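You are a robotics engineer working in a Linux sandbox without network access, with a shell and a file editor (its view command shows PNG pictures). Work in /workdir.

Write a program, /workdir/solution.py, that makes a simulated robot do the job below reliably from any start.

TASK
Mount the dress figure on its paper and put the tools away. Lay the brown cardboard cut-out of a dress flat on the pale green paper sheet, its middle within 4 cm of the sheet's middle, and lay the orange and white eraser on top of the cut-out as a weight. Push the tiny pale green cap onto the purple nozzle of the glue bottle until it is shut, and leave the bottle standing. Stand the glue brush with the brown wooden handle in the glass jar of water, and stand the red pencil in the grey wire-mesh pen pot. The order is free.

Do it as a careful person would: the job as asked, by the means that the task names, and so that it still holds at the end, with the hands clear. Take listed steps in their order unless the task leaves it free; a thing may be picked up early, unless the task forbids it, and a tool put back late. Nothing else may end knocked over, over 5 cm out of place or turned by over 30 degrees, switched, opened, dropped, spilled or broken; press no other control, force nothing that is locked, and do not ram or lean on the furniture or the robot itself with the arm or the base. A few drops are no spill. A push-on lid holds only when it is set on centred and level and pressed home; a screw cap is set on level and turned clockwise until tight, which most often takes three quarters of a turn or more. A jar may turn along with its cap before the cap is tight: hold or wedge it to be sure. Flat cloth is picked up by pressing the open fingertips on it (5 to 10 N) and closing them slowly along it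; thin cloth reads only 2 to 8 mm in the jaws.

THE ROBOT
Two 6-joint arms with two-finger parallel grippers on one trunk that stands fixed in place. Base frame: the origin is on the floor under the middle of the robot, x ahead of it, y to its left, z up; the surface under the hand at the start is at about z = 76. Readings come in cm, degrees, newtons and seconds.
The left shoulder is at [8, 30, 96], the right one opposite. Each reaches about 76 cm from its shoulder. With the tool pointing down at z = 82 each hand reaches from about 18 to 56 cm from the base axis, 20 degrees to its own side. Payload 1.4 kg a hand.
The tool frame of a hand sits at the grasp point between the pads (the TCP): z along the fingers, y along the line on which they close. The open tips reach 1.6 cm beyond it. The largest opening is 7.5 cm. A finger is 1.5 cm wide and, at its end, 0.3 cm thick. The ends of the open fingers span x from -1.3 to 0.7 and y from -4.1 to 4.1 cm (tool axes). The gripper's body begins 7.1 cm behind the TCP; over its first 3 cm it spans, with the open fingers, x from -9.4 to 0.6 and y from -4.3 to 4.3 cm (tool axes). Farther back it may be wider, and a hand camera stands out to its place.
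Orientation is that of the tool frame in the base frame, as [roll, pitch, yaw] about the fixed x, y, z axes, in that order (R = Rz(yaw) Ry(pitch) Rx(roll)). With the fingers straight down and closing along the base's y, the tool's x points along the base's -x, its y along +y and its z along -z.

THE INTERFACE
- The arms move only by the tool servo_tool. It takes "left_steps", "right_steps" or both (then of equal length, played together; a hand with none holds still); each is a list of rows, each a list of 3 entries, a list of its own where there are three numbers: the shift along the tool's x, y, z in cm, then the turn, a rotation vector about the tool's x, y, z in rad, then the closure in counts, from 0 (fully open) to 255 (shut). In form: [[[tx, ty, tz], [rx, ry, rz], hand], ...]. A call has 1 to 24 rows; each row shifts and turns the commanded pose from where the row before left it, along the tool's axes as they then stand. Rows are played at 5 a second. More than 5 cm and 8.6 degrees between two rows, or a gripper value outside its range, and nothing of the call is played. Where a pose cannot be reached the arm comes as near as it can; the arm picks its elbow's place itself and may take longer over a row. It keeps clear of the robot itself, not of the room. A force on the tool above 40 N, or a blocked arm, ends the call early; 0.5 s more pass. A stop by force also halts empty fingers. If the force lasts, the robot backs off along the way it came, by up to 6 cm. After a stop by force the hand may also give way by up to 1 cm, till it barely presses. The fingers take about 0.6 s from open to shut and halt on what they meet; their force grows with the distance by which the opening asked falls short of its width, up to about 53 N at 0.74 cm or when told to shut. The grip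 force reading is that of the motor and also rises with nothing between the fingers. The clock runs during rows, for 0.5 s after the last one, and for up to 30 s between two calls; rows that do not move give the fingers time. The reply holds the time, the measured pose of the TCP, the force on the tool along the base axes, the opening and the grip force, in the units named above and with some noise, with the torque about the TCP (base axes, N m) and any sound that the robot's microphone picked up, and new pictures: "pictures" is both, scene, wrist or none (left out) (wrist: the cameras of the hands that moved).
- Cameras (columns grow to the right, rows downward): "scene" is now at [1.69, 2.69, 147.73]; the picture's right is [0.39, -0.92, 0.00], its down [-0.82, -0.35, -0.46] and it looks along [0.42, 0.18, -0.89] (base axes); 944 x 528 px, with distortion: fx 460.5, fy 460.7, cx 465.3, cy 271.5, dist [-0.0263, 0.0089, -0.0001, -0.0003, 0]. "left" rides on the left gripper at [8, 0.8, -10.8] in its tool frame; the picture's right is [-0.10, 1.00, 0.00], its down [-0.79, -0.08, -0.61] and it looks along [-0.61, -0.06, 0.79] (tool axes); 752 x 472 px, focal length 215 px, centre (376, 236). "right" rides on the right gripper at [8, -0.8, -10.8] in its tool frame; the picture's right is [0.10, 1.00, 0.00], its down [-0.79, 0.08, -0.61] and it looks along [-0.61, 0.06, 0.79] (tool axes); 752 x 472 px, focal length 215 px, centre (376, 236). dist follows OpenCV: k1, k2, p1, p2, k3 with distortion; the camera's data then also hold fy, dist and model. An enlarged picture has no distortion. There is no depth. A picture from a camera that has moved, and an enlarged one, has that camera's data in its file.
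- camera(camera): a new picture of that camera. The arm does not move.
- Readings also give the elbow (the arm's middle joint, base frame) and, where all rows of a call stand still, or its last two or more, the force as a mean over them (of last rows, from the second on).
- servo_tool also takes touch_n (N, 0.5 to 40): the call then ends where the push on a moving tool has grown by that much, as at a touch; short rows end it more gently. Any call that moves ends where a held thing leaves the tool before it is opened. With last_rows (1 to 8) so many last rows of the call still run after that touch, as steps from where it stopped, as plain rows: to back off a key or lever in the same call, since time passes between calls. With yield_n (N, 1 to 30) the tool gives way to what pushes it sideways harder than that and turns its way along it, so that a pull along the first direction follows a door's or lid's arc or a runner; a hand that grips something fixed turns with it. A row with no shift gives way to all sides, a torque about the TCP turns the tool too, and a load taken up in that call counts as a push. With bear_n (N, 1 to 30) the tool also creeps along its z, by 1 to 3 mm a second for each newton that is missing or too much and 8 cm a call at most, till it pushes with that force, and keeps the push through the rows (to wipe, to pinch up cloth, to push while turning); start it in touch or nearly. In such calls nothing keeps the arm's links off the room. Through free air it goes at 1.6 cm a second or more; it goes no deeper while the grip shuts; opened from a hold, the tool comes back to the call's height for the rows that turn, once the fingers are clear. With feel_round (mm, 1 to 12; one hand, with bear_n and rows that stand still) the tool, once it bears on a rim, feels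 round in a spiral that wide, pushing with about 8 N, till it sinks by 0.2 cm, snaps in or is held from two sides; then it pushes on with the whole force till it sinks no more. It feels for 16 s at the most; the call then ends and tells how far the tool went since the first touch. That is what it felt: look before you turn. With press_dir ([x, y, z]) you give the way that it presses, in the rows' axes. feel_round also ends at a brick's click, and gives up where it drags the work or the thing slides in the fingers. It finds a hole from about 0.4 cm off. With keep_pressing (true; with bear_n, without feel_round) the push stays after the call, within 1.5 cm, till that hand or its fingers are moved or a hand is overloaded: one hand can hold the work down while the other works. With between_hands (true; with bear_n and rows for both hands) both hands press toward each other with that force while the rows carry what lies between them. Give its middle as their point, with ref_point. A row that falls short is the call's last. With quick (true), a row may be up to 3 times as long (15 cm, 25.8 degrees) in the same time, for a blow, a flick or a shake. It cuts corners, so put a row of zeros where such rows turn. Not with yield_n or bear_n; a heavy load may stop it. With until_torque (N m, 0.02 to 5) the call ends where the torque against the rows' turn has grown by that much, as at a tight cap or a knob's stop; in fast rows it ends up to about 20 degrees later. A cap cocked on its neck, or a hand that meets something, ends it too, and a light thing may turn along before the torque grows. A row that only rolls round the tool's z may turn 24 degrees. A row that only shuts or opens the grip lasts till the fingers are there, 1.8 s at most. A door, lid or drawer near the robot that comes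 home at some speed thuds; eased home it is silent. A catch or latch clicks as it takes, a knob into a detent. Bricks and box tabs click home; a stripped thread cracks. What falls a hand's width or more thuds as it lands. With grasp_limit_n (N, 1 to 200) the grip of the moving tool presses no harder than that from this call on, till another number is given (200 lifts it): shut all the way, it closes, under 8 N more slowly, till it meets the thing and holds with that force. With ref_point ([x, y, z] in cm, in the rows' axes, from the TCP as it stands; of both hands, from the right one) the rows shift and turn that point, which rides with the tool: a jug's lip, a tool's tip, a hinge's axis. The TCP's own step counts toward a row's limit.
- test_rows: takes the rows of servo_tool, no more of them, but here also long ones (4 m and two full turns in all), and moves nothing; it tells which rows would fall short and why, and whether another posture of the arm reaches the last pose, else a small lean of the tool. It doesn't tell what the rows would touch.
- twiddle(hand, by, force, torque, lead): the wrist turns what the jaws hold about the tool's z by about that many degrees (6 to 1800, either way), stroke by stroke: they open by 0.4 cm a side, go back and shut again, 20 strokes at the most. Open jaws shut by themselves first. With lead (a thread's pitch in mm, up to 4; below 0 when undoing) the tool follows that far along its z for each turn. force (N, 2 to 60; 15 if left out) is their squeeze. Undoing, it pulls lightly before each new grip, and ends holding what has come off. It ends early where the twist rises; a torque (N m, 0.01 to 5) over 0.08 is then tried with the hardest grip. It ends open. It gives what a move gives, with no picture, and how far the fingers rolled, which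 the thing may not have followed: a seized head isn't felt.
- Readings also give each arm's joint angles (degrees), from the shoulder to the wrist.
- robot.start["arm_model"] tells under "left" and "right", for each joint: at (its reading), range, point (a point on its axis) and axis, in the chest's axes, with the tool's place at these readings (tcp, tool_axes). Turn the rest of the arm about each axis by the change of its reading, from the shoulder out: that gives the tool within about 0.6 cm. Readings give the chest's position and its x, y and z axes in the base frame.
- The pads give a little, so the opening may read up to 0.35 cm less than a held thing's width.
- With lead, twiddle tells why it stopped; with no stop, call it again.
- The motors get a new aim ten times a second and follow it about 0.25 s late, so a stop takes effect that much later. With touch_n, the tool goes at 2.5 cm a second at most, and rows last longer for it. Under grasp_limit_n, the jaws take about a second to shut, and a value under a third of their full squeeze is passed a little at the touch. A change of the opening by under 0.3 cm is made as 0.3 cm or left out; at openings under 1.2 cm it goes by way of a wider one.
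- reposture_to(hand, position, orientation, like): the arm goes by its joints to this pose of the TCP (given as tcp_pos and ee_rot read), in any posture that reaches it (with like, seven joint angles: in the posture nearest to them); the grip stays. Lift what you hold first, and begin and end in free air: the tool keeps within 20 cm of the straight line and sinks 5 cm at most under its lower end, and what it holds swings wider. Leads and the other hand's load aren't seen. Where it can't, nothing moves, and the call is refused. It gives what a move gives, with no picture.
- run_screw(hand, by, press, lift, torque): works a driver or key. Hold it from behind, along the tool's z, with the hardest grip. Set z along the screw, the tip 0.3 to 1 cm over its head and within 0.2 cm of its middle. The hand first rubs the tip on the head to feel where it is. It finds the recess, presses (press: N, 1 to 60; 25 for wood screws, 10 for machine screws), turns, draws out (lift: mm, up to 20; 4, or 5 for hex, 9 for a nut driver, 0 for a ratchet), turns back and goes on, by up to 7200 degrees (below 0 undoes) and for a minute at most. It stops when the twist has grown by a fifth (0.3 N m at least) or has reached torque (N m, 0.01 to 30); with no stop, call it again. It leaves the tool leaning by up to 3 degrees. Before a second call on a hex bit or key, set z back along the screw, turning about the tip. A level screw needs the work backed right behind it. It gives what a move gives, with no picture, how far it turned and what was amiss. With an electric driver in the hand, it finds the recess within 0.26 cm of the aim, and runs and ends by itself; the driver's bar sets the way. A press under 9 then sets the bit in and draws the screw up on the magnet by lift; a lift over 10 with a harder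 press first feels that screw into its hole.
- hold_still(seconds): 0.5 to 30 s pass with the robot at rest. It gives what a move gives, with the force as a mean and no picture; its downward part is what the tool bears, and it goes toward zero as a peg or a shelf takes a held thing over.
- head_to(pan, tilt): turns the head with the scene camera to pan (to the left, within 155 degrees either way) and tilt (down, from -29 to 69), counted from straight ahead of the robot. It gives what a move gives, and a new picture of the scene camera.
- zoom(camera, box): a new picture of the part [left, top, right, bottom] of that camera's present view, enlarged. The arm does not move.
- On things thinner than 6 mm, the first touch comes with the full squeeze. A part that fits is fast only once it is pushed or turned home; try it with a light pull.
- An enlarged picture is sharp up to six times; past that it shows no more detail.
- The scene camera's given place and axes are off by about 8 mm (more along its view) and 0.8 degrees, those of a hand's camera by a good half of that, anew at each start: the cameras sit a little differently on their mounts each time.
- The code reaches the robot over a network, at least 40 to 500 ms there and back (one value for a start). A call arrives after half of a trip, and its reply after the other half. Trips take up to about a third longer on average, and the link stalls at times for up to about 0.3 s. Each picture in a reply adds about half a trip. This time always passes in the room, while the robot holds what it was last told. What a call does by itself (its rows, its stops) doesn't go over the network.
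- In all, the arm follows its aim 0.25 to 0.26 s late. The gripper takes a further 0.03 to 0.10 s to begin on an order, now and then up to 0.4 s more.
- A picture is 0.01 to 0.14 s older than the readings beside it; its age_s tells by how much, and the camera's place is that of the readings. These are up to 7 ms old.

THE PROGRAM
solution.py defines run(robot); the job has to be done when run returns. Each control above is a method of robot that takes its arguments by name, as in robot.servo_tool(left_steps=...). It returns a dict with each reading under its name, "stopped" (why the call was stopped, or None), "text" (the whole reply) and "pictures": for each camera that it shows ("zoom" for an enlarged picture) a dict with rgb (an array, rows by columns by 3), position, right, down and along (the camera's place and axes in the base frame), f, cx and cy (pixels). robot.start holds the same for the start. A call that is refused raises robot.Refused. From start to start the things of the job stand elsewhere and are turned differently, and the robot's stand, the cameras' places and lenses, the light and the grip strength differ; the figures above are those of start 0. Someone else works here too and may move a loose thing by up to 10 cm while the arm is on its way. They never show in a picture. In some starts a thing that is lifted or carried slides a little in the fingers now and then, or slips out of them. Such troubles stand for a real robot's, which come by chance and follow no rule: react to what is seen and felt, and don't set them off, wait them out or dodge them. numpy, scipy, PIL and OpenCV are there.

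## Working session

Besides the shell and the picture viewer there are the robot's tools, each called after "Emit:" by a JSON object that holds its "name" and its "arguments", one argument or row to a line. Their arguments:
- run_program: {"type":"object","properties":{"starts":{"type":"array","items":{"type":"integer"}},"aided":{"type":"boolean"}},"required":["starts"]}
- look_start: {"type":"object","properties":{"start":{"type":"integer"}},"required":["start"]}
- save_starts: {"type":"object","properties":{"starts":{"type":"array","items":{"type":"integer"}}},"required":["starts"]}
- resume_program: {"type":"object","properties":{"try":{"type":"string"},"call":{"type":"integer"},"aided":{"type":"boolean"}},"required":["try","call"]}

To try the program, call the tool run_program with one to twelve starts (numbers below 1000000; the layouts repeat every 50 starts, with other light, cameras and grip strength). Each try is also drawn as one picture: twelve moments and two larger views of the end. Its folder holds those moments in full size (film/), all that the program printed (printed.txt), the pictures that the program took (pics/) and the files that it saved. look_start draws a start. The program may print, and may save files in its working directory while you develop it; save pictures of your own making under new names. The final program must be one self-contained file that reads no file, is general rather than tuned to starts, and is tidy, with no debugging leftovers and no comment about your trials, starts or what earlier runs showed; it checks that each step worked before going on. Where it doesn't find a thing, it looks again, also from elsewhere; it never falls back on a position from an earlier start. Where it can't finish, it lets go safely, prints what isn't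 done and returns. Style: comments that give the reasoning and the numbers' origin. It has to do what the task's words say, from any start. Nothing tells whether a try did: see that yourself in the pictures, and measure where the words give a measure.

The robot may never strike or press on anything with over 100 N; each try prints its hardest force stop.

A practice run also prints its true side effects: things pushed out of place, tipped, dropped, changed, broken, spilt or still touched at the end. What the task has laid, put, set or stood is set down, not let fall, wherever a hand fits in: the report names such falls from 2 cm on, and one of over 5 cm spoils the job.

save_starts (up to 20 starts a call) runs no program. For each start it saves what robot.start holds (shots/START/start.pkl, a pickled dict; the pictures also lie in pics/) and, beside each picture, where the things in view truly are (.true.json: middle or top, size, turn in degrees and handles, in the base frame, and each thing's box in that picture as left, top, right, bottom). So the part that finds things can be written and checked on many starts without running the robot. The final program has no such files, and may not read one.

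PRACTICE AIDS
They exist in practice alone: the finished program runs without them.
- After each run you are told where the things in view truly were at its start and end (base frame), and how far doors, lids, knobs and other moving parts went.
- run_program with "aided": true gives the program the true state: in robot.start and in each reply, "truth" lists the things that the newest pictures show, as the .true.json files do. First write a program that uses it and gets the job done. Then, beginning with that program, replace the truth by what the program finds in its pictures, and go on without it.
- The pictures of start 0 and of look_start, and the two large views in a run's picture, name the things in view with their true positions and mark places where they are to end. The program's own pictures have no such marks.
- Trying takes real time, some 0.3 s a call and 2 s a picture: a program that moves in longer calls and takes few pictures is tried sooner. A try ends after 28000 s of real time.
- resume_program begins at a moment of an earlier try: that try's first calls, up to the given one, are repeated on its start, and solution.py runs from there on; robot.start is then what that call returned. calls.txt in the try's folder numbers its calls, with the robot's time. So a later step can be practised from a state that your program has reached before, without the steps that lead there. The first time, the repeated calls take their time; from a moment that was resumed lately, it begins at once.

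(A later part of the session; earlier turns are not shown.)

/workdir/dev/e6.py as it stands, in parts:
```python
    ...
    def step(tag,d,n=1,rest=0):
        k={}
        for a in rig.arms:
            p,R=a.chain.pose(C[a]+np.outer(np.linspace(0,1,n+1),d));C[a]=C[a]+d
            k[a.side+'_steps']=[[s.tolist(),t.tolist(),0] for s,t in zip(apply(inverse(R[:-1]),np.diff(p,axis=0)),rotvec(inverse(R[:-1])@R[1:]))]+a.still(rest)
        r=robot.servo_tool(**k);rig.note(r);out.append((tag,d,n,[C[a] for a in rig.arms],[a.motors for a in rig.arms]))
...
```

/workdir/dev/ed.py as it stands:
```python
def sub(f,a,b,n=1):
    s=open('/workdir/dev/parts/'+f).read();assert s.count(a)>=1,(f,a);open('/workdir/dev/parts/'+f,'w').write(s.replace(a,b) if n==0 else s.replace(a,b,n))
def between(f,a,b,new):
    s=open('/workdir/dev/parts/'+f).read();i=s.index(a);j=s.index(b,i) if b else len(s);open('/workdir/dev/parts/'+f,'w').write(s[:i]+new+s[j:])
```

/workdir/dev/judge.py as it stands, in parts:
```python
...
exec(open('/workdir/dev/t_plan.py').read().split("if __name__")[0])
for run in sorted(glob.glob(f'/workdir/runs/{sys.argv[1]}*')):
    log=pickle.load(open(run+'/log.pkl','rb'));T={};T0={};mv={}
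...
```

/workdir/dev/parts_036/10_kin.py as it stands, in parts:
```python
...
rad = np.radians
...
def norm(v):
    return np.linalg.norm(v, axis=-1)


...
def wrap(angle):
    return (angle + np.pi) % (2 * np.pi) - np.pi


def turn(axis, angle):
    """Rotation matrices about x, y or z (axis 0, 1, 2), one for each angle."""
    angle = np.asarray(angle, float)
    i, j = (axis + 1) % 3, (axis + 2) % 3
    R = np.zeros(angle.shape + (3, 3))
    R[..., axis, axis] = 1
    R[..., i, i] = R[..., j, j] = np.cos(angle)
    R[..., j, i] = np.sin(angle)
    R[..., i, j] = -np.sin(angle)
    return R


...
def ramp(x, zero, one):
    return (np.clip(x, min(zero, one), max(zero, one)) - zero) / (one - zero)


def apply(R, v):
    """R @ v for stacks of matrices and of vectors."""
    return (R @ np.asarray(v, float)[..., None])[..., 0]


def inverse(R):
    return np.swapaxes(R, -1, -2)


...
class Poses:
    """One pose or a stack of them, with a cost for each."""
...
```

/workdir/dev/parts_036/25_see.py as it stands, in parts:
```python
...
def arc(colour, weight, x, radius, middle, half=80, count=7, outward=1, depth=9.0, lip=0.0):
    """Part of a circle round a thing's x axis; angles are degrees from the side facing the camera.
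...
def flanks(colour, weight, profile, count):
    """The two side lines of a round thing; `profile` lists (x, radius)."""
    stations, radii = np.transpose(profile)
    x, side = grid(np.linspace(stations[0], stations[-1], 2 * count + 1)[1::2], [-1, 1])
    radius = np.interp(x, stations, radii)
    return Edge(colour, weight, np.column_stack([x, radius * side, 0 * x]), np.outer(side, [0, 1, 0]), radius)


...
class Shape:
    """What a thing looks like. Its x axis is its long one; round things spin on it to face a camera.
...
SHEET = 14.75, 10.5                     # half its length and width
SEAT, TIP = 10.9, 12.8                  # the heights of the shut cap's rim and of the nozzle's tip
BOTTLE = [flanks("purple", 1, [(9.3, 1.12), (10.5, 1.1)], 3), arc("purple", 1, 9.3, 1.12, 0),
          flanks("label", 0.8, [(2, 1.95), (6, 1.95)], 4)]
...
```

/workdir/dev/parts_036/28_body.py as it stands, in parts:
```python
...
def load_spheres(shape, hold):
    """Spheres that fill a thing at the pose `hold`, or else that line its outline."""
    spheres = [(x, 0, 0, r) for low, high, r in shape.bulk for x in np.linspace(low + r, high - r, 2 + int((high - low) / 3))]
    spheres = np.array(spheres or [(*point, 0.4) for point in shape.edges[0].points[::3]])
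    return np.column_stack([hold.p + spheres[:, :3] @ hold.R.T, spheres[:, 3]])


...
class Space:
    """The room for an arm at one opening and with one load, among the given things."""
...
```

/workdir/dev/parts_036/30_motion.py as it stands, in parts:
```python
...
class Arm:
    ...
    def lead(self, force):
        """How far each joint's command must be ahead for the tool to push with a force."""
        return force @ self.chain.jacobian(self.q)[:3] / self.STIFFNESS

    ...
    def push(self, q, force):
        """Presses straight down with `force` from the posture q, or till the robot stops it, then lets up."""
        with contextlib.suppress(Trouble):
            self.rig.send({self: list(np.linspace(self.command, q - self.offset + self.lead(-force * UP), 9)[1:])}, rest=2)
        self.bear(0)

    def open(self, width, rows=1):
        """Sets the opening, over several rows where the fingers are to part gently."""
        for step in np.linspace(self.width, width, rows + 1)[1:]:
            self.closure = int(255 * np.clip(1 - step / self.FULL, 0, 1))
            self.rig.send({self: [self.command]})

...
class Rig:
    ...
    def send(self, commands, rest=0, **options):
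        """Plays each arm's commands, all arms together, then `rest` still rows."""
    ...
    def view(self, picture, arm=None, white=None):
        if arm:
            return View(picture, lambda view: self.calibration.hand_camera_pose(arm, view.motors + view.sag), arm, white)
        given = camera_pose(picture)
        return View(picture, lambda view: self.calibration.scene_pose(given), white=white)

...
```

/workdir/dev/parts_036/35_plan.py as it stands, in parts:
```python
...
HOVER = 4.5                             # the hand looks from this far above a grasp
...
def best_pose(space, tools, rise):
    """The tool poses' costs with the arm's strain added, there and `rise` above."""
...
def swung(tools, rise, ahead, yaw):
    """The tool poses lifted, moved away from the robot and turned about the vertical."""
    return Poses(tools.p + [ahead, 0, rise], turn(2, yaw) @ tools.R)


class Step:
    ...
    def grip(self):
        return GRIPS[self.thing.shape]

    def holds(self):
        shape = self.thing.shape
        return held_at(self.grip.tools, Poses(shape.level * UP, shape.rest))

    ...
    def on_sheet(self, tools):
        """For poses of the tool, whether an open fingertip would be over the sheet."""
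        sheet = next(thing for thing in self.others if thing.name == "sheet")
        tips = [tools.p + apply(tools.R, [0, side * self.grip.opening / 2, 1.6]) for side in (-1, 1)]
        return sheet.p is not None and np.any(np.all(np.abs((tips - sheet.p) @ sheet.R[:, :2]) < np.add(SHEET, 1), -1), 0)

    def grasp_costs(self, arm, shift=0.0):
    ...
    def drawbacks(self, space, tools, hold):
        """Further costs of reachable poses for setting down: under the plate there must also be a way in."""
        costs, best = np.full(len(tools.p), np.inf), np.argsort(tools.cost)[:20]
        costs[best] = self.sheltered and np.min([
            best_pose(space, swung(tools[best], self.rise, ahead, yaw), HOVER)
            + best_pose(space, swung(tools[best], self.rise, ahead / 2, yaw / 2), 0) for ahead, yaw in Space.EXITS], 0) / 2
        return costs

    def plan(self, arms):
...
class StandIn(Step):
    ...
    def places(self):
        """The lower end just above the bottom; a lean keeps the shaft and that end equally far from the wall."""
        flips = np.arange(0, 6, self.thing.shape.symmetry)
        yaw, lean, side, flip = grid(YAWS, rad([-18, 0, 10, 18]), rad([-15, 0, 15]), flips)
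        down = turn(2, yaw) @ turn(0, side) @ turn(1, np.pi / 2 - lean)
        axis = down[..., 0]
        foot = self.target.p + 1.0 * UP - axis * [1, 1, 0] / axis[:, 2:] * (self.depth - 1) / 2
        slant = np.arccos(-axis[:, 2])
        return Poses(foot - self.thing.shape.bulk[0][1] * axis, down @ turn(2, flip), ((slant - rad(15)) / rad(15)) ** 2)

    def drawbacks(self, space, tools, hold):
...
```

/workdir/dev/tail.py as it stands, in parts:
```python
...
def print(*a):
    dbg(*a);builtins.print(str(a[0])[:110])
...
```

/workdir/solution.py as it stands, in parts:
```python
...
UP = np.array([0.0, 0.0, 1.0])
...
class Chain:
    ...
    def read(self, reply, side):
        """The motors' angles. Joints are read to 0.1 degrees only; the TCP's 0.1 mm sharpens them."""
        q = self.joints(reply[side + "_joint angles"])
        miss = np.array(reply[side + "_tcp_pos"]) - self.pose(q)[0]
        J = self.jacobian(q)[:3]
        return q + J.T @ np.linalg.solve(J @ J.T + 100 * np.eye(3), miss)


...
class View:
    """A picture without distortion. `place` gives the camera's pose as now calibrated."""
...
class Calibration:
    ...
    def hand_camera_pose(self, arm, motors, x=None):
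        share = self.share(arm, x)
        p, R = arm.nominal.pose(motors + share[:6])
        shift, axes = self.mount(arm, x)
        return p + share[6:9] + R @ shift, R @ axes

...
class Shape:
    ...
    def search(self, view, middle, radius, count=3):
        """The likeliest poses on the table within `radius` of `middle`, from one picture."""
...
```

```bash
cd /workdir; python3 - <<'E'
exec(open('dev/ed.py').read())
sub('28_body.py','''    spheres = [(x, 0, 0, r) for low, high, r in shape.bulk for x in np.linspace(low + r, high - r, 2 + int((high - low) / 3))]
''','''    spheres = [(x, 0, 0, r) for low, high, r in shape.bulk
               for x in np.linspace(low + r, high - r, 2 + int((high - low) / 3))]
''')
sub('30_motion.py','''        with contextlib.suppress(Trouble):
            self.rig.send({self: list(np.linspace(self.command, q - self.offset + self.lead(-force * UP), 9)[1:])}, rest=2)
''','''        pressed = q - self.offset + self.lead(-force * UP)
        with contextlib.suppress(Trouble):
            self.rig.send({self: list(np.linspace(self.command, pressed, 9)[1:])}, rest=2)
''')
sub('35_plan.py','''        costs[best] = self.sheltered and np.min([
            best_pose(space, swung(tools[best], self.rise, ahead, yaw), HOVER)
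            + best_pose(space, swung(tools[best], self.rise, ahead / 2, yaw / 2), 0) for ahead, yaw in Space.EXITS], 0) / 2
''','''        costs[best] = self.sheltered and np.min([
            best_pose(space, swung(tools[best], self.rise, ahead, yaw), HOVER)
            + best_pose(space, swung(tools[best], self.rise, ahead / 2, yaw / 2), 0)
            for ahead, yaw in Space.EXITS], 0) / 2
''')
E
cat dev/parts/*.py > solution.py; awk 'length>120{print FNR": "length}' solution.py
python3 - <<'E'
import ast,re,collections
s=open('/workdir/solution.py').read();t=ast.parse(s)
names=collections.Counter(re.findall(r'[A-Za-z_]\w*',re.sub(r'""".*?"""','',re.sub(r'#.*','',s),flags=re.S)))
print([n for n,c in names.items() if c==1 and (re.search(r'(def|class) '+n+r'\b',s) or re.search(r'(^|\s|self\.)'+n+r'(, [\w.]+)* = ',s) or re.search(r'import '+n,s))])
E
```

```text
650: 122
755: 122
1052: 121
1118: 121
1186: 122
1345: 121
1436: 122
1673: 122
['numpy', 'wrap', '__getitem__', 'it', 'run']
```

```bash
cd /workdir; for n in 650 755 1052 1118 1186 1345 1436 1673; do sed -n "${n}p" solution.py; done; grep -n "wrap" dev/parts/*.py dev/tail.py | grep -v _wrap
```

```text
    "bottle": Shape(BOTTLE + [arc("purple", 0.7, 10.5, 1.1, 180), flanks("purple", 0.5, [(11.6, 0.33), (12.8, 0.17)], 3)],
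        return np.concatenate([p[..., None, :] + self.hand[:, :3] @ inverse(R), links], -2), np.r_[self.hand[:, 3], radii]
            return View(picture, lambda view: self.calibration.hand_camera_pose(arm, view.motors + view.sag), arm, white)
    SHAPES["eraser"]: Grip(5.6, (0.7, 3.4), 15, [(0, 0)], 0.7, 0.2, 30, rolls=(-10, 0, 10), skews=(-30, -15, 0, 15, 30)),
        return sheet.p is not None and np.any(np.all(np.abs((tips - sheet.p) @ sheet.R[:, :2]) < np.add(SHEET, 1), -1), 0)
        return Poses(foot - self.thing.shape.bulk[0][1] * axis, down @ turn(2, flip), ((slant - rad(15)) / rad(15)) ** 2)
            knocks = sum(ramp((norm((swept - other.p)[..., :2]) - body[:, 3]).min(-1) - other.shape.reach, 0.5, -2).mean()
        near = np.all([norm(holds.p - hold.p + x * (holds.R[..., 0] - axis)) < 1.1 for x in (-9, 9)], 0)    # at both ends
dev/parts/10_kin.py:43:def wrap(angle):
```

```bash
cd /workdir; python3 - <<'E'
exec(open('dev/ed.py').read())
between('10_kin.py','def wrap(angle):','def turn(','')
sub('25_see.py','''    "bottle": Shape(BOTTLE + [arc("purple", 0.7, 10.5, 1.1, 180), flanks("purple", 0.5, [(11.6, 0.33), (12.8, 0.17)], 3)],
''','''    "bottle": Shape(BOTTLE + [arc("purple", 0.7, 10.5, 1.1, 180),
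                              flanks("purple", 0.5, [(11.6, 0.33), (TIP, 0.17)], 3)],
''')
sub('28_body.py','''        return np.concatenate([p[..., None, :] + self.hand[:, :3] @ inverse(R), links], -2), np.r_[self.hand[:, 3], radii]
''','''        hand = p[..., None, :] + self.hand[:, :3] @ inverse(R)
        return np.concatenate([hand, links], -2), np.r_[self.hand[:, 3], radii]
''')
sub('30_motion.py','''            return View(picture, lambda view: self.calibration.hand_camera_pose(arm, view.motors + view.sag), arm, white)
''','''            return View(picture, lambda view: self.calibration.hand_camera_pose(arm, view.motors + view.sag),
                        arm, white)
''')
sub('35_plan.py','''0.7, 0.2, 30, rolls=(-10, 0, 10), skews=(-30, -15, 0, 15, 30)),''','''0.7, 0.2, 30,
                           rolls=(-10, 0, 10), skews=(-30, -15, 0, 15, 30)),''')
sub('35_plan.py','''        tips = [tools.p + apply(tools.R, [0, side * self.grip.opening / 2, 1.6]) for side in (-1, 1)]
        return sheet.p is not None and np.any(np.all(np.abs((tips - sheet.p) @ sheet.R[:, :2]) < np.add(SHEET, 1), -1), 0)
''','''        if sheet.p is None:
            return False
        tips = [tools.p + apply(tools.R, [0, side * self.grip.opening / 2, 1.6]) for side in (-1, 1)]
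        return np.any(np.all(np.abs((tips - sheet.p) @ sheet.R[:, :2]) < np.add(SHEET, 1), -1), 0)
''')
sub('35_plan.py','''        slant = np.arccos(-axis[:, 2])
        return Poses(foot - self.thing.shape.bulk[0][1] * axis, down @ turn(2, flip), ((slant - rad(15)) / rad(15)) ** 2)
''','''        cost = (np.arccos(-axis[:, 2]) / rad(15) - 1) ** 2      # at a slant of 15 degrees it hardly topples on release
        return Poses(foot - self.thing.shape.bulk[0][1] * axis, down @ turn(2, flip), cost)
''')
sub('35_plan.py','''            knocks = sum(ramp((norm((swept - other.p)[..., :2]) - body[:, 3]).min(-1) - other.shape.reach, 0.5, -2).mean()
                         for other in step.others if other.standing)
''','''            gaps = [(norm((swept - other.p)[..., :2]) - body[:, 3]).min(-1) - other.shape.reach
                    for other in step.others if other.standing]
            knocks = sum(ramp(gap, 0.5, -2).mean() for gap in gaps)
''')
sub('40_scout.py','''        near = np.all([norm(holds.p - hold.p + x * (holds.R[..., 0] - axis)) < 1.1 for x in (-9, 9)], 0)    # at both ends
''','''        near = np.all([norm(holds.p - hold.p + tip * (holds.R[..., 0] - axis)) < 1.1 for tip in (-9, 9)], 0)
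''')
E
cat dev/parts/*.py > solution.py; awk 'length>120{print FNR": "length}' solution.py; python3 -c "import solution"; rm -rf __pycache__; cp -r dev/parts dev/parts_038; cp solution.py dev/final_038.py
```

```text
(no output)
```

Emit:
{"name": "run_program", "arguments": {
  "starts": [488,489,490,491,493,494,495,496,497,498]
}}

```text
start 488: the program ran to its end; ended at 374 s after 170 calls; force stops 0; side effects: none; picture: runs/038_start488/film.png
truly, at the start (base frame, cm): cardboard dress cut-out middle [55.4, -13.6, 76.2], turned -52.0 degrees; green paper sheet middle [34.0, -12.0, 76.2], its own corners [[23.1, 2.6, 76.1], [23.9, -27.0, 77.0], [44.9, -26.3, 77.4], [44.1, 3.1, 76.1]], 100% lying open; eraser middle [69.4, -4.2, 76.6], turned 112.0 degrees; glue bottle middle [46.2, 5.6, 82.4], turned -22.0 degrees; glue brush middle [50.2, 38.7, 76.6], turned -20.0 degrees; brush water jar middle [59.5, 2.2, 80.4], turned -106.0 degrees; pencil middle [40.1, 26.4, 76.4], turned 45.0 degrees; pen pot middle [53.7, 17.4, 80.9], turned -122.0 degrees; glue bottle cap middle [38.0, 10.0, 77.1], turned -90.0 degrees; masking tape roll middle [65.0, 35.0, 76.9], turned -90.0 degrees; rolled paper rose middle [57.0, -53.5, 76.6], turned -90.0 degrees; cardboard base middle [34.9, 59.8, 76.5], turned 0.0 degrees; rolled paper rose middle [63.5, -52.5, 76.6], turned -90.0 degrees; rolled paper rose middle [61.5, -57.5, 76.6], turned -90.0 degrees; lake photo middle [56.5, 61.5, 76.1], its own corners [[51.3, 64.1, 76.0], [52.1, 57.7, 76.0], [61.7, 58.9, 76.0], [60.9, 65.3, 76.0]], 100% lying open; photo frame middle [77.6, 26.6, 76.5], turned -90.0 degrees
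truly, at the end (base frame, cm): cardboard dress cut-out middle [33.8, -12.3, 76.2], turned -81.0 degrees; green paper sheet middle [33.9, -11.6, 76.2], its own corners [[23.0, 2.9, 76.1], [23.8, -26.7, 77.0], [44.8, -26.0, 77.4], [44.0, 3.5, 76.1]], 100% lying open; eraser middle [34.4, -13.2, 77.0], turned -27.0 degrees; glue bottle middle [46.2, 5.6, 82.4], turned -22.0 degrees; glue brush middle [57.2, 3.0, 85.1], turned -21.0 degrees; brush water jar middle [59.5, 2.2, 80.4], turned -106.0 degrees; pencil middle [53.8, 15.8, 83.6], turned -81.0 degrees; pen pot middle [53.7, 17.4, 80.9], turned -122.0 degrees; cardboard base middle [34.9, 59.8, 76.5], turned 0.0 degrees
truly, parts that move: glue gun switch slides from 0 (shut) to 7 (open) mm: 0 at the start, 0 to 0 on the way, 0 at the end; printer print key slides from 0 (shut) to 2 (open) mm: -0 at the start, -0 to -0 on the way, -0 at the end; glue gun stand turns from 0 (shut) to 95 (open) degrees: 0.2 at the start, 0.2 to 0.2 on the way, 0.2 at the end
Done: all five steps are checked.

start 489: the program ran to its end; ended at 345 s after 192 calls; force stops 0; side effects: none; picture: runs/038_start489/film.png
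truly, at the start (base frame, cm): cardboard dress cut-out middle [45.0, -15.0, 76.2], turned 0.0 degrees; green paper sheet middle [29.0, -12.0, 76.2], its own corners [[18.1, 2.6, 76.1], [18.9, -27.0, 77.0], [39.9, -26.3, 77.4], [39.1, 3.1, 76.1]], 100% lying open; eraser middle [43.0, -1.7, 76.6], turned 43.0 degrees; glue bottle middle [38.8, 14.9, 82.4], turned -51.0 degrees; glue brush middle [38.8, 41.3, 76.6], turned -2.0 degrees; brush water jar middle [61.2, 0.1, 80.4], turned -153.0 degrees; pencil middle [28.5, 28.9, 76.4], turned -37.0 degrees; pen pot middle [52.2, 20.4, 80.9], turned 72.0 degrees; masking tape roll middle [60.0, 35.0, 76.9], turned -90.0 degrees; glue bottle cap middle [33.0, 10.0, 77.1], turned -90.0 degrees; rolled paper rose middle [52.0, -53.5, 76.6], turned -90.0 degrees; rolled paper rose middle [58.5, -52.5, 76.6], turned -90.0 degrees; cardboard base middle [29.9, 59.8, 76.5], turned 0.0 degrees; rolled paper rose middle [56.5, -57.5, 76.6], turned -90.0 degrees; photo frame middle [72.6, 26.6, 76.5], turned -90.0 degrees; lake photo middle [51.5, 61.5, 76.1], its own corners [[46.3, 64.1, 76.0], [47.1, 57.7, 76.0], [56.7, 58.9, 76.0], [55.9, 65.3, 76.0]], 100% lying open
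truly, at the end (base frame, cm): cardboard dress cut-out middle [28.0, -11.6, 76.2], turned -83.0 degrees; green paper sheet middle [28.9, -12.0, 76.1], its own corners [[18.1, 2.7, 76.1], [18.6, -26.9, 77.0], [39.6, -26.4, 77.4], [39.1, 3.0, 76.1]], 100% lying open; eraser middle [28.3, -11.6, 76.9], turned 4.0 degrees; glue bottle middle [38.7, 14.9, 82.4], turned -51.0 degrees; glue brush middle [60.0, -1.6, 84.3], turned 48.0 degrees; brush water jar middle [61.2, 0.1, 80.4], turned -153.0 degrees; pencil middle [52.3, 18.7, 83.6], turned -75.0 degrees; pen pot middle [52.2, 20.4, 80.9], turned 72.0 degrees; cardboard base middle [29.9, 59.8, 76.5], turned 0.0 degrees; lake photo middle [51.5, 61.5, 76.1], its own corners [[46.3, 64.1, 76.0], [47.1, 57.7, 76.0], [56.7, 58.9, 76.0], [55.9, 65.3, 76.0]], 100% lying open
truly, parts that move: glue gun switch slides from 0 (shut) to 7 (open) mm: 0 at the start, 0 to 0 on the way, 0 at the end; glue gun stand turns from 0 (shut) to 95 (open) degrees: 0.2 at the start, 0.2 to 0.2 on the way, 0.2 at the end; printer power key slides from 0 (shut) to 2 (open) mm: -0 at the start, -0 to -0 on the way, -0 at the end; printer print key slides from 0 (shut) to 2 (open) mm: -0 at the start, -0 to -0 on the way, -0 at the end
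Done: all five steps are checked.

start 490: the program ran to its end; ended at 283 s after 150 calls; force stops 0; side effects: none; picture: runs/038_start490/film.png
truly, at the start (base frame, cm): cardboard dress cut-out middle [51.1, -17.3, 76.2], turned 169.0 degrees; green paper sheet middle [29.0, -12.0, 76.2], its own corners [[18.1, 2.6, 76.1], [18.9, -27.0, 77.0], [39.9, -26.3, 77.4], [39.1, 3.1, 76.1]], 100% lying open; eraser middle [62.2, -15.9, 76.6], turned 118.0 degrees; glue bottle middle [47.2, 10.3, 82.4], turned 45.0 degrees; glue brush middle [45.2, 37.9, 76.6], turned -162.0 degrees; brush water jar middle [64.8, -0.1, 80.4], turned 143.0 degrees; pencil middle [26.0, 19.8, 76.4], turned 127.0 degrees; pen pot middle [46.4, 20.4, 80.9], turned -45.0 degrees; glue bottle cap middle [33.0, 10.0, 77.1], turned -90.0 degrees; masking tape roll middle [60.0, 35.0, 76.9], turned -90.0 degrees; rolled paper rose middle [52.0, -53.5, 76.6], turned -90.0 degrees; rolled paper rose middle [58.5, -52.5, 76.6], turned -90.0 degrees; cardboard base middle [29.9, 59.8, 76.5], turned 0.0 degrees; rolled paper rose middle [56.5, -57.5, 76.6], turned -90.0 degrees; photo frame middle [72.6, 26.6, 76.5], turned -90.0 degrees; lake photo middle [51.5, 61.5, 76.1], its own corners [[46.3, 64.1, 76.0], [47.1, 57.7, 76.0], [56.7, 58.9, 76.0], [55.9, 65.3, 76.0]], 100% lying open
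truly, at the end (base frame, cm): cardboard dress cut-out middle [28.9, -11.7, 76.2], turned 129.0 degrees; green paper sheet middle [28.5, -11.5, 76.1], its own corners [[17.6, 3.1, 76.1], [18.4, -26.5, 77.0], [39.4, -25.8, 77.4], [38.6, 3.7, 76.2]], 100% lying open; eraser middle [30.3, -10.6, 76.9], turned 39.0 degrees; glue bottle middle [47.0, 10.4, 82.4], turned 45.0 degrees; glue brush middle [66.0, -1.7, 84.3], turned 129.0 degrees; brush water jar middle [64.8, -0.1, 80.4], turned 143.0 degrees; pencil middle [46.7, 18.8, 83.5], turned 112.0 degrees; pen pot middle [46.4, 20.4, 80.9], turned -45.0 degrees; cardboard base middle [29.9, 59.8, 76.5], turned 0.0 degrees; lake photo middle [51.5, 61.5, 76.1], its own corners [[46.3, 64.1, 76.0], [47.1, 57.7, 76.0], [56.7, 58.9, 76.0], [55.9, 65.3, 76.0]], 100% lying open; rolled paper rose middle [52.0, -53.5, 76.6], turned -90.0 degrees
truly, parts that move: glue gun stand turns from 0 (shut) to 95 (open) degrees: 0.2 at the start, 0.2 to 0.2 on the way, 0.2 at the end; glue gun trigger slides from 0 (shut) to 11 (open) mm: -0 at the start, -0 to -0 on the way, -0 at the end; printer power key slides from 0 (shut) to 2 (open) mm: -0 at the start, -0 to -0 on the way, -0 at the end; printer print key slides from 0 (shut) to 2 (open) mm: -0 at the start, -0 to -0 on the way, -0 at the end; printer lid turns from 0 (shut) to 105 (open) degrees: -0 at the start, -0 to -0 on the way, -0 at the end
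Done: all five steps are checked.

start 491: the program ran to its end; ended at 276 s after 147 calls; force stops 0; side effects: none; picture: runs/038_start491/film.png
truly, at the start (base frame, cm): cardboard dress cut-out middle [48.4, -24.4, 76.2], turned 98.0 degrees; green paper sheet middle [24.0, -12.0, 76.2], its own corners [[13.1, 2.6, 76.1], [13.9, -27.0, 77.0], [34.9, -26.3, 77.4], [34.1, 3.1, 76.1]], 100% lying open; eraser middle [47.9, -12.6, 76.6], turned -80.0 degrees; glue bottle middle [42.7, 11.4, 82.4], turned -164.0 degrees; glue brush middle [43.7, 29.7, 76.6], turned 91.0 degrees; brush water jar middle [39.1, -2.5, 80.4], turned 0.0 degrees; pencil middle [27.2, 30.5, 76.4], turned -157.0 degrees; pen pot middle [59.2, 9.2, 80.9], turned -8.0 degrees; masking tape roll middle [55.0, 35.0, 76.9], turned -90.0 degrees; glue bottle cap middle [28.0, 10.0, 77.1], turned -90.0 degrees; rolled paper rose middle [47.0, -53.5, 76.6], turned -90.0 degrees; rolled paper rose middle [53.5, -52.5, 76.6], turned -90.0 degrees; photo frame middle [67.6, 26.6, 76.5], turned -90.0 degrees; rolled paper rose middle [51.5, -57.5, 76.6], turned -90.0 degrees; wooden star middle [61.0, -52.2, 76.2], turned -80.0 degrees; ruler middle [71.5, -35.0, 76.1], turned -91.0 degrees
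truly, at the end (base frame, cm): cardboard dress cut-out middle [24.2, -12.1, 76.2], turned 171.0 degrees; green paper sheet middle [24.0, -12.0, 76.1], its own corners [[13.1, 2.6, 76.1], [13.9, -27.0, 77.0], [34.9, -26.3, 77.4], [34.1, 3.1, 76.2]], 100% lying open; eraser middle [24.1, -10.3, 76.9], turned 82.0 degrees; glue bottle middle [42.7, 11.4, 82.4], turned -164.0 degrees; glue brush middle [40.9, -3.6, 84.4], turned 146.0 degrees; brush water jar middle [39.1, -2.5, 80.4], turned 0.0 degrees; pencil middle [59.8, 7.9, 83.5], turned 113.0 degrees; pen pot middle [59.2, 9.2, 80.9], turned -8.0 degrees; cardboard base middle [24.9, 59.8, 76.5], turned 0.0 degrees; lake photo middle [46.5, 61.5, 76.1], its own corners [[41.3, 64.1, 76.0], [42.1, 57.7, 76.0], [51.7, 58.9, 76.0], [50.9, 65.3, 76.0]], 100% lying open; rolled paper rose middle [47.0, -53.5, 76.6], turned -90.0 degrees; poppies photo middle [47.5, 71.0, 76.2], its own corners [[43.2, 74.9, 76.0], [42.2, 68.6, 76.0], [51.8, 67.1, 76.0], [52.8, 73.4, 76.0]], 100% lying open; rolled paper rose middle [51.5, -57.5, 76.6], turned -90.0 degrees
truly, parts that move: glue gun switch slides from 0 (shut) to 7 (open) mm: 0 at the start, 0 to 0 on the way, 0 at the end; glue gun stand turns from 0 (shut) to 95 (open) degrees: 0.2 at the start, 0.2 to 0.2 on the way, 0.2 at the end; printer power key slides from 0 (shut) to 2 (open) mm: -0 at the start, -0 to -0 on the way, -0 at the end; printer print key slides from 0 (shut) to 2 (open) mm: -0 at the start, -0 to -0 on the way, -0 at the end; glue gun trigger slides from 0 (shut) to 11 (open) mm: -0 at the start, -0 to -0 on the way, -0 at the end; glue stick in the gun slides from 0 (shut) to 52 (open) mm: 0 at the start, 0 to 0 on the way, 0 at the end;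 printer lid turns from 0 (shut) to 105 (open) degrees: -0 at the start, -0 to -0 on the way, -0 at the end
Done: all five steps are checked.

start 493: the program ran to its end; ended at 337 s after 167 calls; force stops 0; side effects: none; picture: runs/038_start493/film.png
truly, at the start (base frame, cm): cardboard dress cut-out middle [50.6, -24.4, 76.2], turned -69.0 degrees; green paper sheet middle [29.0, -12.0, 76.2], its own corners [[18.1, 2.6, 76.1], [18.9, -27.0, 77.0], [39.9, -26.3, 77.4], [39.1, 3.1, 76.1]], 100% lying open; eraser middle [63.5, -10.7, 76.6], turned 93.0 degrees; glue bottle middle [43.5, 6.6, 82.4], turned 140.0 degrees; glue brush middle [44.4, 38.7, 76.6], turned -150.0 degrees; brush water jar middle [54.1, -3.7, 80.4], turned -14.0 degrees; pencil middle [26.4, 20.0, 76.4], turned -4.0 degrees; pen pot middle [56.4, 14.5, 80.9], turned 156.0 degrees; masking tape roll middle [60.0, 35.0, 76.9], turned -90.0 degrees; glue bottle cap middle [33.0, 10.0, 77.1], turned -90.0 degrees; rolled paper rose middle [52.0, -53.5, 76.6], turned -90.0 degrees; rolled paper rose middle [58.5, -52.5, 76.6], turned -90.0 degrees; cardboard base middle [29.9, 59.8, 76.5], turned 0.0 degrees; rolled paper rose middle [56.5, -57.5, 76.6], turned -90.0 degrees; photo frame middle [72.6, 26.6, 76.5], turned -90.0 degrees; lake photo middle [51.5, 61.5, 76.1], its own corners [[46.3, 64.1, 76.0], [47.1, 57.7, 76.0], [56.7, 58.9, 76.0], [55.9, 65.3, 76.0]], 100% lying open
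truly, at the end (base frame, cm): cardboard dress cut-out middle [28.8, -12.6, 76.2], turned -149.0 degrees; green paper sheet middle [28.7, -12.2, 76.1], its own corners [[17.3, 2.0, 76.2], [19.1, -27.5, 77.0], [40.0, -26.1, 77.4], [38.3, 3.3, 76.1]], 100% lying open; eraser middle [28.7, -13.2, 77.0], turned -77.0 degrees; glue bottle middle [43.5, 6.7, 82.4], turned 139.0 degrees; glue brush middle [54.9, -5.6, 84.3], turned 109.0 degrees; brush water jar middle [54.1, -3.7, 80.4], turned -14.0 degrees; pencil middle [57.0, 13.0, 83.6], turned -71.0 degrees; pen pot middle [56.4, 14.5, 80.9], turned 156.0 degrees; cardboard base middle [29.9, 59.8, 76.5], turned 0.0 degrees; lake photo middle [51.5, 61.5, 76.1], its own corners [[46.3, 64.1, 76.0], [47.1, 57.7, 76.0], [56.7, 58.9, 76.0], [55.9, 65.3, 76.0]], 100% lying open; rolled paper rose middle [52.0, -53.5, 76.6], turned -90.0 degrees
truly, parts that move: glue gun stand turns from 0 (shut) to 95 (open) degrees: 0.2 at the start, 0.2 to 0.2 on the way, 0.2 at the end; glue gun trigger slides from 0 (shut) to 11 (open) mm: -0 at the start, -0 to -0 on the way, -0 at the end; glue gun switch slides from 0 (shut) to 7 (open) mm: 0 at the start, 0 to 0 on the way, 0 at the end; printer print key slides from 0 (shut) to 2 (open) mm: -0 at the start, -0 to -0 on the way, -0 at the end; printer power key slides from 0 (shut) to 2 (open) mm: -0 at the start, -0 to -0 on the way, -0 at the end
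Looking again: the pencil is not to be seen from above
Done: all five steps are checked.

start 494: the program ran to its end; ended at 386 s after 205 calls; force stops 0; side effects: none; picture: runs/038_start494/film.png
truly, at the start (base frame, cm): cardboard dress cut-out middle [48.4, -19.1, 76.2], turned 165.0 degrees; green paper sheet middle [29.0, -7.0, 76.2], its own corners [[18.1, 7.6, 76.1], [18.9, -22.0, 77.0], [39.9, -21.3, 77.4], [39.1, 8.1, 76.1]], 100% lying open; eraser middle [59.4, -5.0, 76.6], turned 110.0 degrees; glue bottle middle [44.6, 10.1, 82.4], turned -178.0 degrees; glue brush middle [35.8, 39.8, 76.6], turned -27.0 degrees; brush water jar middle [53.0, 4.3, 80.4], turned 34.0 degrees; pencil middle [53.0, 25.8, 76.4], turned 14.0 degrees; pen pot middle [54.0, 17.5, 80.9], turned 82.0 degrees; glue bottle cap middle [33.0, 15.0, 77.1], turned -90.0 degrees; rolled paper rose middle [52.0, -48.5, 76.6], turned -90.0 degrees; masking tape roll middle [60.0, 40.0, 76.9], turned -90.0 degrees; rolled paper rose middle [56.5, -52.5, 76.6], turned -90.0 degrees; wooden star middle [66.0, -47.2, 76.2], turned -80.0 degrees; photo frame middle [72.6, 31.6, 76.5], turned -90.0 degrees; wooden star middle [64.6, -52.6, 76.2], turned -50.0 degrees; cardboard base middle [29.9, 64.8, 76.5], turned 0.0 degrees
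truly, at the end (base frame, cm): cardboard dress cut-out middle [29.0, -7.0, 76.2], turned -95.0 degrees; green paper sheet middle [28.8, -7.0, 76.1], its own corners [[17.9, 7.5, 76.1], [18.7, -22.0, 77.0], [39.7, -21.3, 77.4], [38.9, 8.1, 76.1]], 100% lying open; eraser middle [26.2, -5.1, 76.9], turned 125.0 degrees; glue bottle middle [44.6, 10.1, 82.4], turned -178.0 degrees; glue brush middle [51.3, 3.1, 84.3], turned 47.0 degrees; brush water jar middle [53.0, 4.3, 80.4], turned 34.0 degrees; pencil middle [55.6, 17.4, 83.6], turned -1.0 degrees; pen pot middle [54.0, 17.5, 80.9], turned 82.0 degrees; cardboard base middle [29.9, 64.8, 76.5], turned 0.0 degrees; lake photo middle [51.5, 66.5, 76.1], its own corners [[46.3, 69.1, 76.0], [47.1, 62.7, 76.0], [56.7, 63.9, 76.0], [55.9, 70.3, 76.0]], 100% lying open
truly, parts that move: glue gun stand turns from 0 (shut) to 95 (open) degrees: 0.2 at the start, 0.2 to 0.2 on the way, 0.2 at the end; glue gun trigger slides from 0 (shut) to 11 (open) mm: -0 at the start, -0 to -0 on the way, -0 at the end; glue stick in the gun slides from 0 (shut) to 52 (open) mm: 0 at the start, 0 to 0 on the way, 0 at the end; printer power key slides from 0 (shut) to 2 (open) mm: -0 at the start, -0 to -0 on the way, -0 at the end; printer print key slides from 0 (shut) to 2 (open) mm: -0 at the start, -0 to -0 on the way, -0 at the end
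Looking again: the jaws did not close on the cut-out
Looking again: stopped in row 6 (left hand): the held thing left the tool; the commanded pose is now the measured one
Done: all five steps are checked.

start 495: the program ran to its end; ended at 316 s after 158 calls; force stops 0; side effects: none; picture: runs/038_start495/film.png
truly, at the start (base frame, cm): cardboard dress cut-out middle [51.8, -12.4, 76.2], turned -77.0 degrees; green paper sheet middle [24.0, -7.0, 76.2], its own corners [[13.1, 7.6, 76.1], [13.9, -22.0, 77.0], [34.9, -21.3, 77.4], [34.1, 8.1, 76.1]], 100% lying open; eraser middle [59.0, -3.2, 76.6], turned -12.0 degrees; glue bottle middle [46.4, 13.0, 82.4], turned -4.0 degrees; glue brush middle [43.5, 26.6, 76.6], turned -93.0 degrees; brush water jar middle [44.4, 4.9, 80.4], turned -59.0 degrees; pencil middle [29.9, 34.2, 76.4], turned 13.0 degrees; pen pot middle [56.1, 13.4, 80.9], turned 115.0 degrees; masking tape roll middle [55.0, 40.0, 76.9], turned -90.0 degrees; glue bottle cap middle [28.0, 15.0, 77.1], turned -90.0 degrees; rolled paper rose middle [47.0, -48.5, 76.6], turned -90.0 degrees; rolled paper rose middle [53.5, -47.5, 76.6], turned -90.0 degrees; rolled paper rose middle [51.5, -52.5, 76.6], turned -90.0 degrees; photo frame middle [67.6, 31.6, 76.5], turned -90.0 degrees; wooden star middle [59.6, -52.6, 76.2], turned -50.0 degrees; ruler middle [71.5, -30.0, 76.1], turned -91.0 degrees
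truly, at the end (base frame, cm): cardboard dress cut-out middle [23.8, -8.2, 76.2], turned -19.0 degrees; green paper sheet middle [23.4, -7.2, 76.3], its own corners [[12.6, 7.3, 77.0], [13.3, -22.1, 77.0], [34.3, -21.5, 77.4], [33.5, 7.9, 76.1]], 100% lying open; eraser middle [23.2, -9.8, 77.0], turned -92.0 degrees; glue bottle middle [46.4, 13.0, 82.4], turned -4.0 degrees; glue brush middle [44.9, 2.9, 84.3], turned 107.0 degrees; brush water jar middle [44.4, 4.9, 80.4], turned -60.0 degrees; pencil middle [55.9, 11.8, 83.6], turned -84.0 degrees; pen pot middle [56.1, 13.4, 80.9], turned 115.0 degrees; cardboard base middle [24.9, 64.8, 76.5], turned 0.0 degrees; lake photo middle [46.5, 66.5, 76.1], its own corners [[41.3, 69.1, 76.0], [42.1, 62.7, 76.0], [51.7, 63.9, 76.0], [50.9, 70.3, 76.0]], 100% lying open; rolled paper rose middle [47.0, -48.5, 76.6], turned -90.0 degrees; poppies photo middle [47.5, 76.0, 76.2], its own corners [[43.2, 79.9, 76.0], [42.2, 73.6, 76.0], [51.8, 72.1, 76.0], [52.8, 78.4, 76.0]], 100% lying open; rolled paper rose middle [51.5, -52.5, 76.6], turned -90.0 degrees
truly, parts that move: glue gun switch slides from 0 (shut) to 7 (open) mm: 0 at the start, 0 to 0 on the way, 0 at the end; glue gun stand turns from 0 (shut) to 95 (open) degrees: 0.2 at the start, 0.2 to 0.2 on the way, 0.2 at the end; glue gun trigger slides from 0 (shut) to 11 (open) mm: -0 at the start, -0 to -0 on the way, -0 at the end; glue stick in the gun slides from 0 (shut) to 52 (open) mm: 0 at the start, 0 to 0 on the way, 0 at the end; printer power key slides from 0 (shut) to 2 (open) mm: -0 at the start, -0 to -0 on the way, -0 at the end; printer print key slides from 0 (shut) to 2 (open) mm: -0 at the start, -0 to -0 on the way, -0 at the end; printer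 lid turns from 0 (shut) to 105 (open) degrees: -0 at the start, -0 to -0 on the way, -0 at the end
Looking again: the cut-out is not to be seen from above
Done: all five steps are checked.

start 496: the program ran to its end; ended at 309 s after 151 calls; force stops 0; side effects: none; picture: runs/038_start496/film.png
truly, at the start (base frame, cm): cardboard dress cut-out middle [49.4, -28.0, 76.2], turned 39.0 degrees; green paper sheet middle [29.0, -12.0, 76.2], its own corners [[18.1, 2.6, 76.1], [18.9, -27.0, 77.0], [39.9, -26.3, 77.4], [39.1, 3.1, 76.1]], 100% lying open; eraser middle [59.0, -5.9, 76.6], turned 76.0 degrees; glue bottle middle [54.3, 7.5, 82.4], turned -11.0 degrees; glue brush middle [31.1, 37.5, 76.6], turned 169.0 degrees; brush water jar middle [47.4, -1.4, 80.4], turned -178.0 degrees; pencil middle [30.1, 23.9, 76.4], turned 165.0 degrees; pen pot middle [56.5, 20.5, 80.9], turned -18.0 degrees; masking tape roll middle [60.0, 35.0, 76.9], turned -90.0 degrees; glue bottle cap middle [33.0, 10.0, 77.1], turned -90.0 degrees; rolled paper rose middle [52.0, -53.5, 76.6], turned -90.0 degrees; rolled paper rose middle [58.5, -52.5, 76.6], turned -90.0 degrees; cardboard base middle [29.9, 59.8, 76.5], turned 0.0 degrees; rolled paper rose middle [56.5, -57.5, 76.6], turned -90.0 degrees; photo frame middle [72.6, 26.6, 76.5], turned -90.0 degrees; lake photo middle [51.5, 61.5, 76.1], its own corners [[46.3, 64.1, 76.0], [47.1, 57.7, 76.0], [56.7, 58.9, 76.0], [55.9, 65.3, 76.0]], 100% lying open
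truly, at the end (base frame, cm): cardboard dress cut-out middle [28.8, -12.8, 76.2], turned 33.0 degrees; green paper sheet middle [29.0, -12.0, 76.1], its own corners [[18.1, 2.6, 76.2], [18.9, -27.0, 77.0], [39.9, -26.3, 77.4], [39.1, 3.2, 76.1]], 100% lying open; eraser middle [28.6, -12.6, 76.9], turned 120.0 degrees; glue bottle middle [54.2, 7.5, 82.4], turned -11.0 degrees; glue brush middle [47.4, -3.4, 84.3], turned 90.0 degrees; brush water jar middle [47.4, -1.4, 80.4], turned -178.0 degrees; pencil middle [56.6, 18.9, 83.5], turned 106.0 degrees; pen pot middle [56.5, 20.5, 80.9], turned -18.0 degrees; cardboard base middle [29.9, 59.8, 76.5], turned 0.0 degrees; lake photo middle [51.5, 61.5, 76.1], its own corners [[46.3, 64.1, 76.0], [47.1, 57.7, 76.0], [56.7, 58.9, 76.0], [55.9, 65.3, 76.0]], 100% lying open
truly, parts that move: glue gun switch slides from 0 (shut) to 7 (open) mm: 0 at the start, 0 to 0 on the way, 0 at the end; glue gun stand turns from 0 (shut) to 95 (open) degrees: 0.2 at the start, 0.2 to 0.2 on the way, 0.2 at the end; printer power key slides from 0 (shut) to 2 (open) mm: -0 at the start, -0 to -0 on the way, -0 at the end; printer print key slides from 0 (shut) to 2 (open) mm: -0 at the start, -0 to -0 on the way, -0 at the end; printer lid turns from 0 (shut) to 105 (open) degrees: -0 at the start, -0 to -0 on the way, -0 at the end
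Done: all five steps are checked.

start 497: the program ran to its end; ended at 379 s after 163 calls; force stops 0; side effects: none; picture: runs/038_start497/film.png
truly, at the start (base frame, cm): cardboard dress cut-out middle [48.3, -19.1, 76.2], turned 23.0 degrees; green paper sheet middle [29.0, -12.0, 76.2], its own corners [[18.1, 2.6, 76.1], [18.9, -27.0, 77.0], [39.9, -26.3, 77.4], [39.1, 3.1, 76.1]], 100% lying open; eraser middle [50.6, -2.9, 76.6], turned 80.0 degrees; glue bottle middle [37.7, 6.9, 82.4], turned -57.0 degrees; glue brush middle [28.5, 21.5, 76.6], turned 46.0 degrees; brush water jar middle [61.4, -7.8, 80.4], turned -31.0 degrees; pencil middle [49.1, 25.4, 76.4], turned -3.0 degrees; pen pot middle [49.3, 15.4, 80.9], turned 0.0 degrees; masking tape roll middle [60.0, 35.0, 76.9], turned -90.0 degrees; glue bottle cap middle [33.0, 10.0, 77.1], turned -90.0 degrees; rolled paper rose middle [52.0, -53.5, 76.6], turned -90.0 degrees; rolled paper rose middle [58.5, -52.5, 76.6], turned -90.0 degrees; cardboard base middle [29.9, 59.8, 76.5], turned 0.0 degrees; rolled paper rose middle [56.5, -57.5, 76.6], turned -90.0 degrees; photo frame middle [72.6, 26.6, 76.5], turned -90.0 degrees; lake photo middle [51.5, 61.5, 76.1], its own corners [[46.3, 64.1, 76.0], [47.1, 57.7, 76.0], [56.7, 58.9, 76.0], [55.9, 65.3, 76.0]], 100% lying open
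truly, at the end (base frame, cm): cardboard dress cut-out middle [28.7, -12.1, 76.2], turned -90.0 degrees; green paper sheet middle [28.9, -11.7, 76.1], its own corners [[18.1, 2.9, 76.1], [18.7, -26.6, 77.0], [39.7, -26.1, 77.4], [39.1, 3.4, 76.1]], 100% lying open; eraser middle [27.1, -11.3, 76.9], turned 134.0 degrees; glue bottle middle [37.7, 6.9, 82.4], turned -57.0 degrees; glue brush middle [62.0, -9.8, 84.3], turned 101.0 degrees; brush water jar middle [61.4, -7.8, 80.4], turned -31.0 degrees; pencil middle [49.6, 13.9, 83.5], turned 109.0 degrees; pen pot middle [49.3, 15.4, 80.9], turned 0.0 degrees; cardboard base middle [29.9, 59.8, 76.5], turned 0.0 degrees; lake photo middle [51.5, 61.5, 76.1], its own corners [[46.3, 64.1, 76.0], [47.1, 57.7, 76.0], [56.7, 58.9, 76.0], [55.9, 65.3, 76.0]], 100% lying open; rolled paper rose middle [52.0, -53.5, 76.6], turned -90.0 degrees
truly, parts that move: glue gun switch slides from 0 (shut) to 7 (open) mm: 0 at the start, 0 to 0 on the way, 0 at the end; glue gun stand turns from 0 (shut) to 95 (open) degrees: 0.2 at the start, 0.2 to 0.2 on the way, 0.2 at the end; printer print key slides from 0 (shut) to 2 (open) mm: -0 at the start, -0 to -0 on the way, -0 at the end
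Done: all five steps are checked.

start 498: the program ran to its end; ended at 365 s after 186 calls; force stops 0; side effects: none; picture: runs/038_start498/film.png
truly, at the start (base frame, cm): cardboard dress cut-out middle [46.2, -27.7, 76.2], turned 14.0 degrees; green paper sheet middle [29.0, -12.0, 76.2], its own corners [[18.1, 2.6, 76.1], [18.9, -27.0, 77.0], [39.9, -26.3, 77.4], [39.1, 3.1, 76.1]], 100% lying open; eraser middle [55.0, -6.1, 76.6], turned 180.0 degrees; glue bottle middle [34.3, 15.5, 82.4], turned -164.0 degrees; glue brush middle [42.8, 38.3, 76.6], turned -85.0 degrees; brush water jar middle [56.8, 2.1, 80.4], turned 9.0 degrees; pencil middle [30.0, 26.6, 76.4], turned -43.0 degrees; pen pot middle [52.2, 15.7, 80.9], turned 7.0 degrees; masking tape roll middle [60.0, 35.0, 76.9], turned -90.0 degrees; glue bottle cap middle [33.0, 10.0, 77.1], turned -90.0 degrees; rolled paper rose middle [52.0, -53.5, 76.6], turned -90.0 degrees; rolled paper rose middle [58.5, -52.5, 76.6], turned -90.0 degrees; cardboard base middle [29.9, 59.8, 76.5], turned 0.0 degrees; rolled paper rose middle [56.5, -57.5, 76.6], turned -90.0 degrees; photo frame middle [72.6, 26.6, 76.5], turned -90.0 degrees; lake photo middle [51.5, 61.5, 76.1], its own corners [[46.3, 64.1, 76.0], [47.1, 57.7, 76.0], [56.7, 58.9, 76.0], [55.9, 65.3, 76.0]], 100% lying open
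truly, at the end (base frame, cm): cardboard dress cut-out middle [28.9, -12.2, 76.2], turned -91.0 degrees; green paper sheet middle [29.0, -12.0, 76.1], its own corners [[18.1, 2.5, 76.1], [18.9, -27.1, 77.0], [39.9, -26.4, 77.4], [39.1, 3.1, 76.1]], 100% lying open; eraser middle [28.9, -13.9, 76.9], turned -51.0 degrees; glue bottle middle [34.3, 15.5, 82.4], turned -164.0 degrees; glue brush middle [58.5, 0.9, 84.3], turned 154.0 degrees; brush water jar middle [56.8, 2.1, 80.4], turned 9.0 degrees; pencil middle [53.7, 14.9, 83.6], turned -16.0 degrees; pen pot middle [52.2, 15.7, 80.9], turned 7.0 degrees; cardboard base middle [29.9, 59.8, 76.5], turned 0.0 degrees; lake photo middle [51.5, 61.5, 76.1], its own corners [[46.3, 64.1, 76.0], [47.1, 57.7, 76.0], [56.7, 58.9, 76.0], [55.9, 65.3, 76.0]], 100% lying open
truly, parts that move: printer power key slides from 0 (shut) to 2 (open) mm: -0 at the start, -0 to -0 on the way, -0 at the end; printer print key slides from 0 (shut) to 2 (open) mm: -0 at the start, -0 to -0 on the way, -0 at the end; glue gun stand turns from 0 (shut) to 95 (open) degrees: 0.2 at the start, 0.2 to 0.2 on the way, 0.2 at the end
Looking again: the brush is not to be seen from above
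Done: all five steps are checked.
```

```bash
cd /workdir; ls runs/038_start495 runs/038_start495/film; ls runs/038_start495/pics | tail -8; tail -5 runs/038_start495/calls.txt | cut -c1-200; grep -c snap runs/038_start49*/calls.txt
```

```text
runs/038_start495:
calls.txt
film
film.png
pics
printed.txt
solution.py

runs/038_start495/film:
00_0s.png
01_32s.png
02_55s.png
03_73s.png
04_88s.png
05_108s.png
06_138s.png
07_164s.png
08_206s.png
09_246s.png
10_288s.png
11_316s.png
181_scene.json
181_scene.png
182_left.json
182_left.png
183_zoom.json
183_zoom.png
189_scene.json
189_scene.png
154 306.8 s servo_tool
155 308.7 s servo_tool
156 312.7 s servo_tool
157 316.0 s servo_tool
158 316.1 s camera
runs/038_start490/calls.txt:0
runs/038_start491/calls.txt:0
runs/038_start493/calls.txt:0
runs/038_start494/calls.txt:0
runs/038_start495/calls.txt:0
runs/038_start496/calls.txt:0
runs/038_start497/calls.txt:0
runs/038_start498/calls.txt:0
```

```bash
cd /workdir; cat > dev/ends.py <<'E'
# usage: ends.py RUNPREFIX : montage of the last head picture of each try (middle part), enlarged
import glob,sys,cv2,numpy as np
tiles=[]
for run in sorted(glob.glob(f'/workdir/runs/{sys.argv[1]}*')):
    im=cv2.imread(sorted(glob.glob(run+'/pics/*_scene.png'))[-1])
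    c=cv2.resize(im[130:440,370:680],(400,400),interpolation=cv2.INTER_CUBIC)
    cv2.putText(c,run.split('start')[1],(5,22),0,0.8,(0,0,255),2);tiles.append(c)
while len(tiles)%4: tiles.append(0*tiles[0])
cv2.imwrite(f'/workdir/dev/ends_{sys.argv[1]}.png',np.vstack([np.hstack(tiles[i:i+4]) for i in range(0,len(tiles),4)]))
E
python3 dev/ends.py 038
```

```text
(no output)
```

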